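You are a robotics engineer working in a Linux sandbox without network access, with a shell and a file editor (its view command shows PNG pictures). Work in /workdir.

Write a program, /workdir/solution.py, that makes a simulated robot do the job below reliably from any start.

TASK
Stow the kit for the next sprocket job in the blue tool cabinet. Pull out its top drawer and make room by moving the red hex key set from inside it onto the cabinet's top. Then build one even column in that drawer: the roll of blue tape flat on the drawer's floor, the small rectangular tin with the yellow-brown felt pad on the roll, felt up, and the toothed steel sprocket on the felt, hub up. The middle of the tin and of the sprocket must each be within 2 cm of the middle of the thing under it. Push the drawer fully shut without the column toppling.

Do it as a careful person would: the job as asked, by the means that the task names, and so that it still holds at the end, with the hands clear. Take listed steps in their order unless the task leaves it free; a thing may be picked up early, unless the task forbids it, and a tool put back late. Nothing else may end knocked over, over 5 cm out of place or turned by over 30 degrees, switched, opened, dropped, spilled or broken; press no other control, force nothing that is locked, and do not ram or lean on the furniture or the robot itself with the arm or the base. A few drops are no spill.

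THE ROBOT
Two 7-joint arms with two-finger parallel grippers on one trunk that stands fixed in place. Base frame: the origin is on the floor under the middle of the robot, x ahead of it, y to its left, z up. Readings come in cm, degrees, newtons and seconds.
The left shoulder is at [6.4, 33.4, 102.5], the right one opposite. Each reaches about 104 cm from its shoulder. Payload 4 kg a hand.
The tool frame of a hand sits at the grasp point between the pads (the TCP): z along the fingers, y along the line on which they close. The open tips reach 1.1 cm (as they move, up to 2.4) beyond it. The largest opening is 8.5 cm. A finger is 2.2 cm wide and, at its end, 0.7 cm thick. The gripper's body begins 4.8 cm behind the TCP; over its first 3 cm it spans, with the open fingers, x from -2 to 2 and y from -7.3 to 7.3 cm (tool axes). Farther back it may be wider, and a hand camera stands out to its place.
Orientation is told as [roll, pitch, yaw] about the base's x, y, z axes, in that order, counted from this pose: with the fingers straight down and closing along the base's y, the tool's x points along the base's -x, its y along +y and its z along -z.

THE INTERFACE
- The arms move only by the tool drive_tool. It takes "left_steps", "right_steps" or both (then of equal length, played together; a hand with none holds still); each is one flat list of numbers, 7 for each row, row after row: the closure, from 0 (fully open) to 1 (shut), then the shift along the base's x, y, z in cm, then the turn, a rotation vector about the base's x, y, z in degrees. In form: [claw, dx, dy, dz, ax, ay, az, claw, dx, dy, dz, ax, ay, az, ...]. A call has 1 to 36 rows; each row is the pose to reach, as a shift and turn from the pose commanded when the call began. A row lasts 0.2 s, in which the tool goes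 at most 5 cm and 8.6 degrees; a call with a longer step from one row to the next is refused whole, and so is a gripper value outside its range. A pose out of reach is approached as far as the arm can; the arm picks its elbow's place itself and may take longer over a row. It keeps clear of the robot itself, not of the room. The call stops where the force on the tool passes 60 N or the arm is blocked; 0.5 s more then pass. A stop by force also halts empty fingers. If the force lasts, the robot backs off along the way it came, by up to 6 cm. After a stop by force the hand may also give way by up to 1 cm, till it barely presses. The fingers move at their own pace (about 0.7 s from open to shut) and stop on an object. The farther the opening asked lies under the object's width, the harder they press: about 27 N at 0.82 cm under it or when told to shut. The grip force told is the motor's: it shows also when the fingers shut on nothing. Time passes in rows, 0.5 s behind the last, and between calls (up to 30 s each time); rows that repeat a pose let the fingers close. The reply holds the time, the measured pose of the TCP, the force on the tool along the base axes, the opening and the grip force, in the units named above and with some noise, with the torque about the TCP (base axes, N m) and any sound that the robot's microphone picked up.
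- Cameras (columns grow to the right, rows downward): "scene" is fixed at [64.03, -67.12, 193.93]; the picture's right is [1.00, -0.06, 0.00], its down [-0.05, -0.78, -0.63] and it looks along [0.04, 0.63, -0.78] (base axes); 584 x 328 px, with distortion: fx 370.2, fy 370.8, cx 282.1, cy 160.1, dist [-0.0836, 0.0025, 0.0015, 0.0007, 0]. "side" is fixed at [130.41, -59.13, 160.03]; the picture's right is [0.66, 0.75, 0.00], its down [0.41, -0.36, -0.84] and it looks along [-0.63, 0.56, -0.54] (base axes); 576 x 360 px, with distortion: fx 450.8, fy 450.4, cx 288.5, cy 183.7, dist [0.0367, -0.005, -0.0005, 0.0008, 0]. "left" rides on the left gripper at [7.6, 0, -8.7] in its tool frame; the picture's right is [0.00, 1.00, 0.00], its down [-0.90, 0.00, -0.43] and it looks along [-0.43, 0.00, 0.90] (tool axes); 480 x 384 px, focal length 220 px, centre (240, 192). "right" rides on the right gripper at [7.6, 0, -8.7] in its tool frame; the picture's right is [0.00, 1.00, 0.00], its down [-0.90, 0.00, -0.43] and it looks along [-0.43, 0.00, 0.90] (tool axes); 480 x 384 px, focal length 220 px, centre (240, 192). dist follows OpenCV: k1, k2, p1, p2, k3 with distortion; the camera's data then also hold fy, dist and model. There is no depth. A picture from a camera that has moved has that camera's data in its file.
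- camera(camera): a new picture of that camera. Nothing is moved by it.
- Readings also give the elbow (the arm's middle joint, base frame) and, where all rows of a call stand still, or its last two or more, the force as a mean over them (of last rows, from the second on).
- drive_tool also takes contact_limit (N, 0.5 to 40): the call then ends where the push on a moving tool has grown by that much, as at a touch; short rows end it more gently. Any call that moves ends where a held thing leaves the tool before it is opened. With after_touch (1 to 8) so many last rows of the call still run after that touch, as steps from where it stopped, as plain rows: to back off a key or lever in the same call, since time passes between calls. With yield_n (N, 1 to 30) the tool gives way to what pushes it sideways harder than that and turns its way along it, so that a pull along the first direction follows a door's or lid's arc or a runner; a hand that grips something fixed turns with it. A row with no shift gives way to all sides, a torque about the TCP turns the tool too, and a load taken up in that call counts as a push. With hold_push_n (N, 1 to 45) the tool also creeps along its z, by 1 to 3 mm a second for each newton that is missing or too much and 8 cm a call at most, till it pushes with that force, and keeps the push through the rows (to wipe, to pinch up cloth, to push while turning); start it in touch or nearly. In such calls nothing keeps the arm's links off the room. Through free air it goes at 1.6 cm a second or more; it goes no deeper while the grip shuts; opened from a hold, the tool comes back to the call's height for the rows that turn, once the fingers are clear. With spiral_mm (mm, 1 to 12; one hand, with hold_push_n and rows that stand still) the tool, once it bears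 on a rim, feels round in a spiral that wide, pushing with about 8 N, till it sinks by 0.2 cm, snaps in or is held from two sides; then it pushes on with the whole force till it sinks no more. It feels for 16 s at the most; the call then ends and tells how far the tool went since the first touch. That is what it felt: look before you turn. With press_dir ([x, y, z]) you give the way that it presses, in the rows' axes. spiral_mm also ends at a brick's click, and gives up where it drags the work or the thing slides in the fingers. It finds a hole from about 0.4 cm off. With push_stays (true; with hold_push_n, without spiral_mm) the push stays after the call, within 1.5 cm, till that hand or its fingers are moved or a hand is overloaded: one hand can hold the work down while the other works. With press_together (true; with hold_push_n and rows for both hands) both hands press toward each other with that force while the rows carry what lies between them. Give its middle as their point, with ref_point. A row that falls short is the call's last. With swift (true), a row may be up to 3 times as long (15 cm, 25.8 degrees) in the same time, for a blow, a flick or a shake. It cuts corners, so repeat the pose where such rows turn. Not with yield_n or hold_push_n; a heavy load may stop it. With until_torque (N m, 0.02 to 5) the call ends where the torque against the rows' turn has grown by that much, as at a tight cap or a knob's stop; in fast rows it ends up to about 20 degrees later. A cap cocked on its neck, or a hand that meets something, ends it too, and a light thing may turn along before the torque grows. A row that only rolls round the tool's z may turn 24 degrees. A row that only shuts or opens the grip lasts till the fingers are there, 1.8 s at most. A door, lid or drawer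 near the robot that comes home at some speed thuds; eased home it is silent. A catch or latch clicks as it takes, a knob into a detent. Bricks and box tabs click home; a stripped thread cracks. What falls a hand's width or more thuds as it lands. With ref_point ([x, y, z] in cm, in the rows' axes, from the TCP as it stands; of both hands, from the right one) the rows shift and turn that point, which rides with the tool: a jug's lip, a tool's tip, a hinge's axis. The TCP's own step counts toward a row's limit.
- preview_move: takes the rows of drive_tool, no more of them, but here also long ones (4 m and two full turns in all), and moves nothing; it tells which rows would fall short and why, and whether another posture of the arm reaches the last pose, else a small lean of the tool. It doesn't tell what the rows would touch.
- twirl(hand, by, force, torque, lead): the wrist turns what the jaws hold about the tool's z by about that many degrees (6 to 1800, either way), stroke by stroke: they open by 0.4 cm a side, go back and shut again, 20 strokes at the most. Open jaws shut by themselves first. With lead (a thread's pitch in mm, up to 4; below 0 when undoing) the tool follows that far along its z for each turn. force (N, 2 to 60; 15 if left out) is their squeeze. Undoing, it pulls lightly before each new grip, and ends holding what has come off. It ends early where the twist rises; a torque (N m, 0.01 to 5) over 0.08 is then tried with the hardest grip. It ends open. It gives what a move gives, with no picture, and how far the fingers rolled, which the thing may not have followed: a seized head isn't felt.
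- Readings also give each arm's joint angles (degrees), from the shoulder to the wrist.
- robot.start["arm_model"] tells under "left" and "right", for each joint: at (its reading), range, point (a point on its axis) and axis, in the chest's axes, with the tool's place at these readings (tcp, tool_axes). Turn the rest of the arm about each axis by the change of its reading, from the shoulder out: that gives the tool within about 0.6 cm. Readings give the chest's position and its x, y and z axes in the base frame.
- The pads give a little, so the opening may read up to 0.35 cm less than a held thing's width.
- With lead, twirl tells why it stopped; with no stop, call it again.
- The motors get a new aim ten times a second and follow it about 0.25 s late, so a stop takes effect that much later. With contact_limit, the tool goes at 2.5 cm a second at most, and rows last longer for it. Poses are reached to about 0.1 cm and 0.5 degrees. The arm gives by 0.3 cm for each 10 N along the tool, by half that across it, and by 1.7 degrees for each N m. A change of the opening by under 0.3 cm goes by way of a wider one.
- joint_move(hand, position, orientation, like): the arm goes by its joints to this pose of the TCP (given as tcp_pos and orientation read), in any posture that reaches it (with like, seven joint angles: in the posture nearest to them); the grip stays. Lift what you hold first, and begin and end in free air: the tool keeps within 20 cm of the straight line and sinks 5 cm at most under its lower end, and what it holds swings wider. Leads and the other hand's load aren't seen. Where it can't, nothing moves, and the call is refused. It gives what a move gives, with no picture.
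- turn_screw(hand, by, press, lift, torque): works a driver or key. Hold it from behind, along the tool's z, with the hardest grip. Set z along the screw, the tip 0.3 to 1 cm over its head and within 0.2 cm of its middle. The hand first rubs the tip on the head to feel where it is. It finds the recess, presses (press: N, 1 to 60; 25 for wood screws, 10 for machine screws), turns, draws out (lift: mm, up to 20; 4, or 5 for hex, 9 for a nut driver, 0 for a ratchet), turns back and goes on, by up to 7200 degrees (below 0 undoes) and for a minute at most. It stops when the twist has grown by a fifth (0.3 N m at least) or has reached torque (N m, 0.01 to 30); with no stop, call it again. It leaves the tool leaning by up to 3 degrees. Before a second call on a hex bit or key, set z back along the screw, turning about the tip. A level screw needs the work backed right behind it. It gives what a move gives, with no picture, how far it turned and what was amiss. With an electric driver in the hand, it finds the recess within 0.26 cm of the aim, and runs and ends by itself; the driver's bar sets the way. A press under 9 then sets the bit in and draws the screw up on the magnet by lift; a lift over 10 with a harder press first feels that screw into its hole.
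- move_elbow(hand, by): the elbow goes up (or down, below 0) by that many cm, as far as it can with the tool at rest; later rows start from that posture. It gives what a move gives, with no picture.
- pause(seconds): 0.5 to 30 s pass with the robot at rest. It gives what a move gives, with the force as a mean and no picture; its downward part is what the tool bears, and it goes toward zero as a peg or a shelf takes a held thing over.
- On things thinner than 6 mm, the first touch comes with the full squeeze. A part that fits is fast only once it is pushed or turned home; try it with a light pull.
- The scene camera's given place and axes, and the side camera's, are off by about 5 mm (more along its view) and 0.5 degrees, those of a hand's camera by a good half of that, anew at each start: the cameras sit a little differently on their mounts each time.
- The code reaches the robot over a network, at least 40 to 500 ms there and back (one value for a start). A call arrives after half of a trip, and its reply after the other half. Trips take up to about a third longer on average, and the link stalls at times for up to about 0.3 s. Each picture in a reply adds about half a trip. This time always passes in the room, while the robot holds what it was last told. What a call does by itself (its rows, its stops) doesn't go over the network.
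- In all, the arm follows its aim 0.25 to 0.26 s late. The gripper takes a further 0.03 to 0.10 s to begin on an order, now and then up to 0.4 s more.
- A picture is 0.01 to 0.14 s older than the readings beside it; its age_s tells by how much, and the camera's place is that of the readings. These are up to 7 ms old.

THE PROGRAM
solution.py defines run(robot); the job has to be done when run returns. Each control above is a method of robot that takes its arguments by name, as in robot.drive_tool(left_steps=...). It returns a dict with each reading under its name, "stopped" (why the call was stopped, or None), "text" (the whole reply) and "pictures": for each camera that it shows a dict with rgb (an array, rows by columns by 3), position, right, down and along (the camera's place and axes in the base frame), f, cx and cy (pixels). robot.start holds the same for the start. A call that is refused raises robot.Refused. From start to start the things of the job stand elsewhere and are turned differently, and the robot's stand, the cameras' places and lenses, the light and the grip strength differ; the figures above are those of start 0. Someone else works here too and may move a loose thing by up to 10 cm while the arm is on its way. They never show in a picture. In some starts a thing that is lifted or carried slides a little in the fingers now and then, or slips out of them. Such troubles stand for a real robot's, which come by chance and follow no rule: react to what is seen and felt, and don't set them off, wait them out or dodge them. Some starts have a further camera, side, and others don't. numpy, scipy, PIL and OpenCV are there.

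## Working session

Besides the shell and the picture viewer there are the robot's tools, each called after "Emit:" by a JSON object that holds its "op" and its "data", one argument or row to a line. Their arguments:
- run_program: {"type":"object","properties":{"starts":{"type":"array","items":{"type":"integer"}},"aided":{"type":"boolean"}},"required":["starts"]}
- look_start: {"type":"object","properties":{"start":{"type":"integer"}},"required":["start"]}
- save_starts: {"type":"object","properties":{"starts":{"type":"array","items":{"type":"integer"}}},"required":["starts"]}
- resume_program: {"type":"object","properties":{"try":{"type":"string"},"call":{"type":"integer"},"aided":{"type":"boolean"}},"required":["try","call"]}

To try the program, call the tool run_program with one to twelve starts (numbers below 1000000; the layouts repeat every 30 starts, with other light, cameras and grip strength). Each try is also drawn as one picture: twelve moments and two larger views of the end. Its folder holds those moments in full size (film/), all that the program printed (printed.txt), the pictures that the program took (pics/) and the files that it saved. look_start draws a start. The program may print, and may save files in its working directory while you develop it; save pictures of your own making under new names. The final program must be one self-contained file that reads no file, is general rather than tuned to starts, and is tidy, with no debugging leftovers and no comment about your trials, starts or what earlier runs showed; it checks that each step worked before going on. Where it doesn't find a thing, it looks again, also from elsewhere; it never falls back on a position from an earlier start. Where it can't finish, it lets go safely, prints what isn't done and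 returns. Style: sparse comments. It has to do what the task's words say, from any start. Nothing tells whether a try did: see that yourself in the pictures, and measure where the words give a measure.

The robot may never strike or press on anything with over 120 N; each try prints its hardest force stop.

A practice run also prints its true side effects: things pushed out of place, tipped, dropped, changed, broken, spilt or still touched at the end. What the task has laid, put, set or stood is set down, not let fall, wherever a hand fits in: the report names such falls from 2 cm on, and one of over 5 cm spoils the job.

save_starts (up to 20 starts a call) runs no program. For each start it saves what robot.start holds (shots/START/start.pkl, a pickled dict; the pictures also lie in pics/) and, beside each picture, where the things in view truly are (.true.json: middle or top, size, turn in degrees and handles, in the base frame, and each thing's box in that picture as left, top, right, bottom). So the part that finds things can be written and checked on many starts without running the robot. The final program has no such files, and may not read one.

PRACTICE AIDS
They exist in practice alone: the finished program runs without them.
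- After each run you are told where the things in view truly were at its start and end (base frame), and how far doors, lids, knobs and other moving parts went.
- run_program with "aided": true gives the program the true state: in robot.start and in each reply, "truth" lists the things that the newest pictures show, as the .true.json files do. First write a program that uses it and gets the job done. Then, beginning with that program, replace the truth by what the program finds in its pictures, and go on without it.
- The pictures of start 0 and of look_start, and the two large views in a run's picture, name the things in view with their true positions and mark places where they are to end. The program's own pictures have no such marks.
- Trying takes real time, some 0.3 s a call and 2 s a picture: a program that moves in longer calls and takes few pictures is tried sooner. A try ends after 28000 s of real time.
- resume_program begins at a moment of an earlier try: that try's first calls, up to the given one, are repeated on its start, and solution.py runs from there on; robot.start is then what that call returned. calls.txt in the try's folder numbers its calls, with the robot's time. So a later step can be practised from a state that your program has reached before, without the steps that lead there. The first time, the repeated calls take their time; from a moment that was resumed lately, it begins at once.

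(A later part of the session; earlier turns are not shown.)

View /tmp/out027.png

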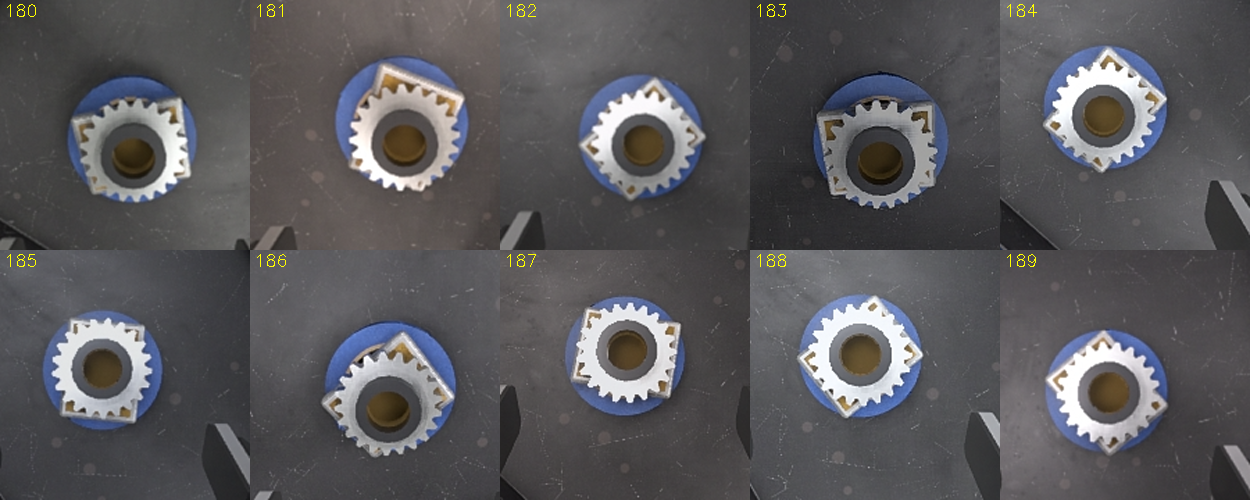

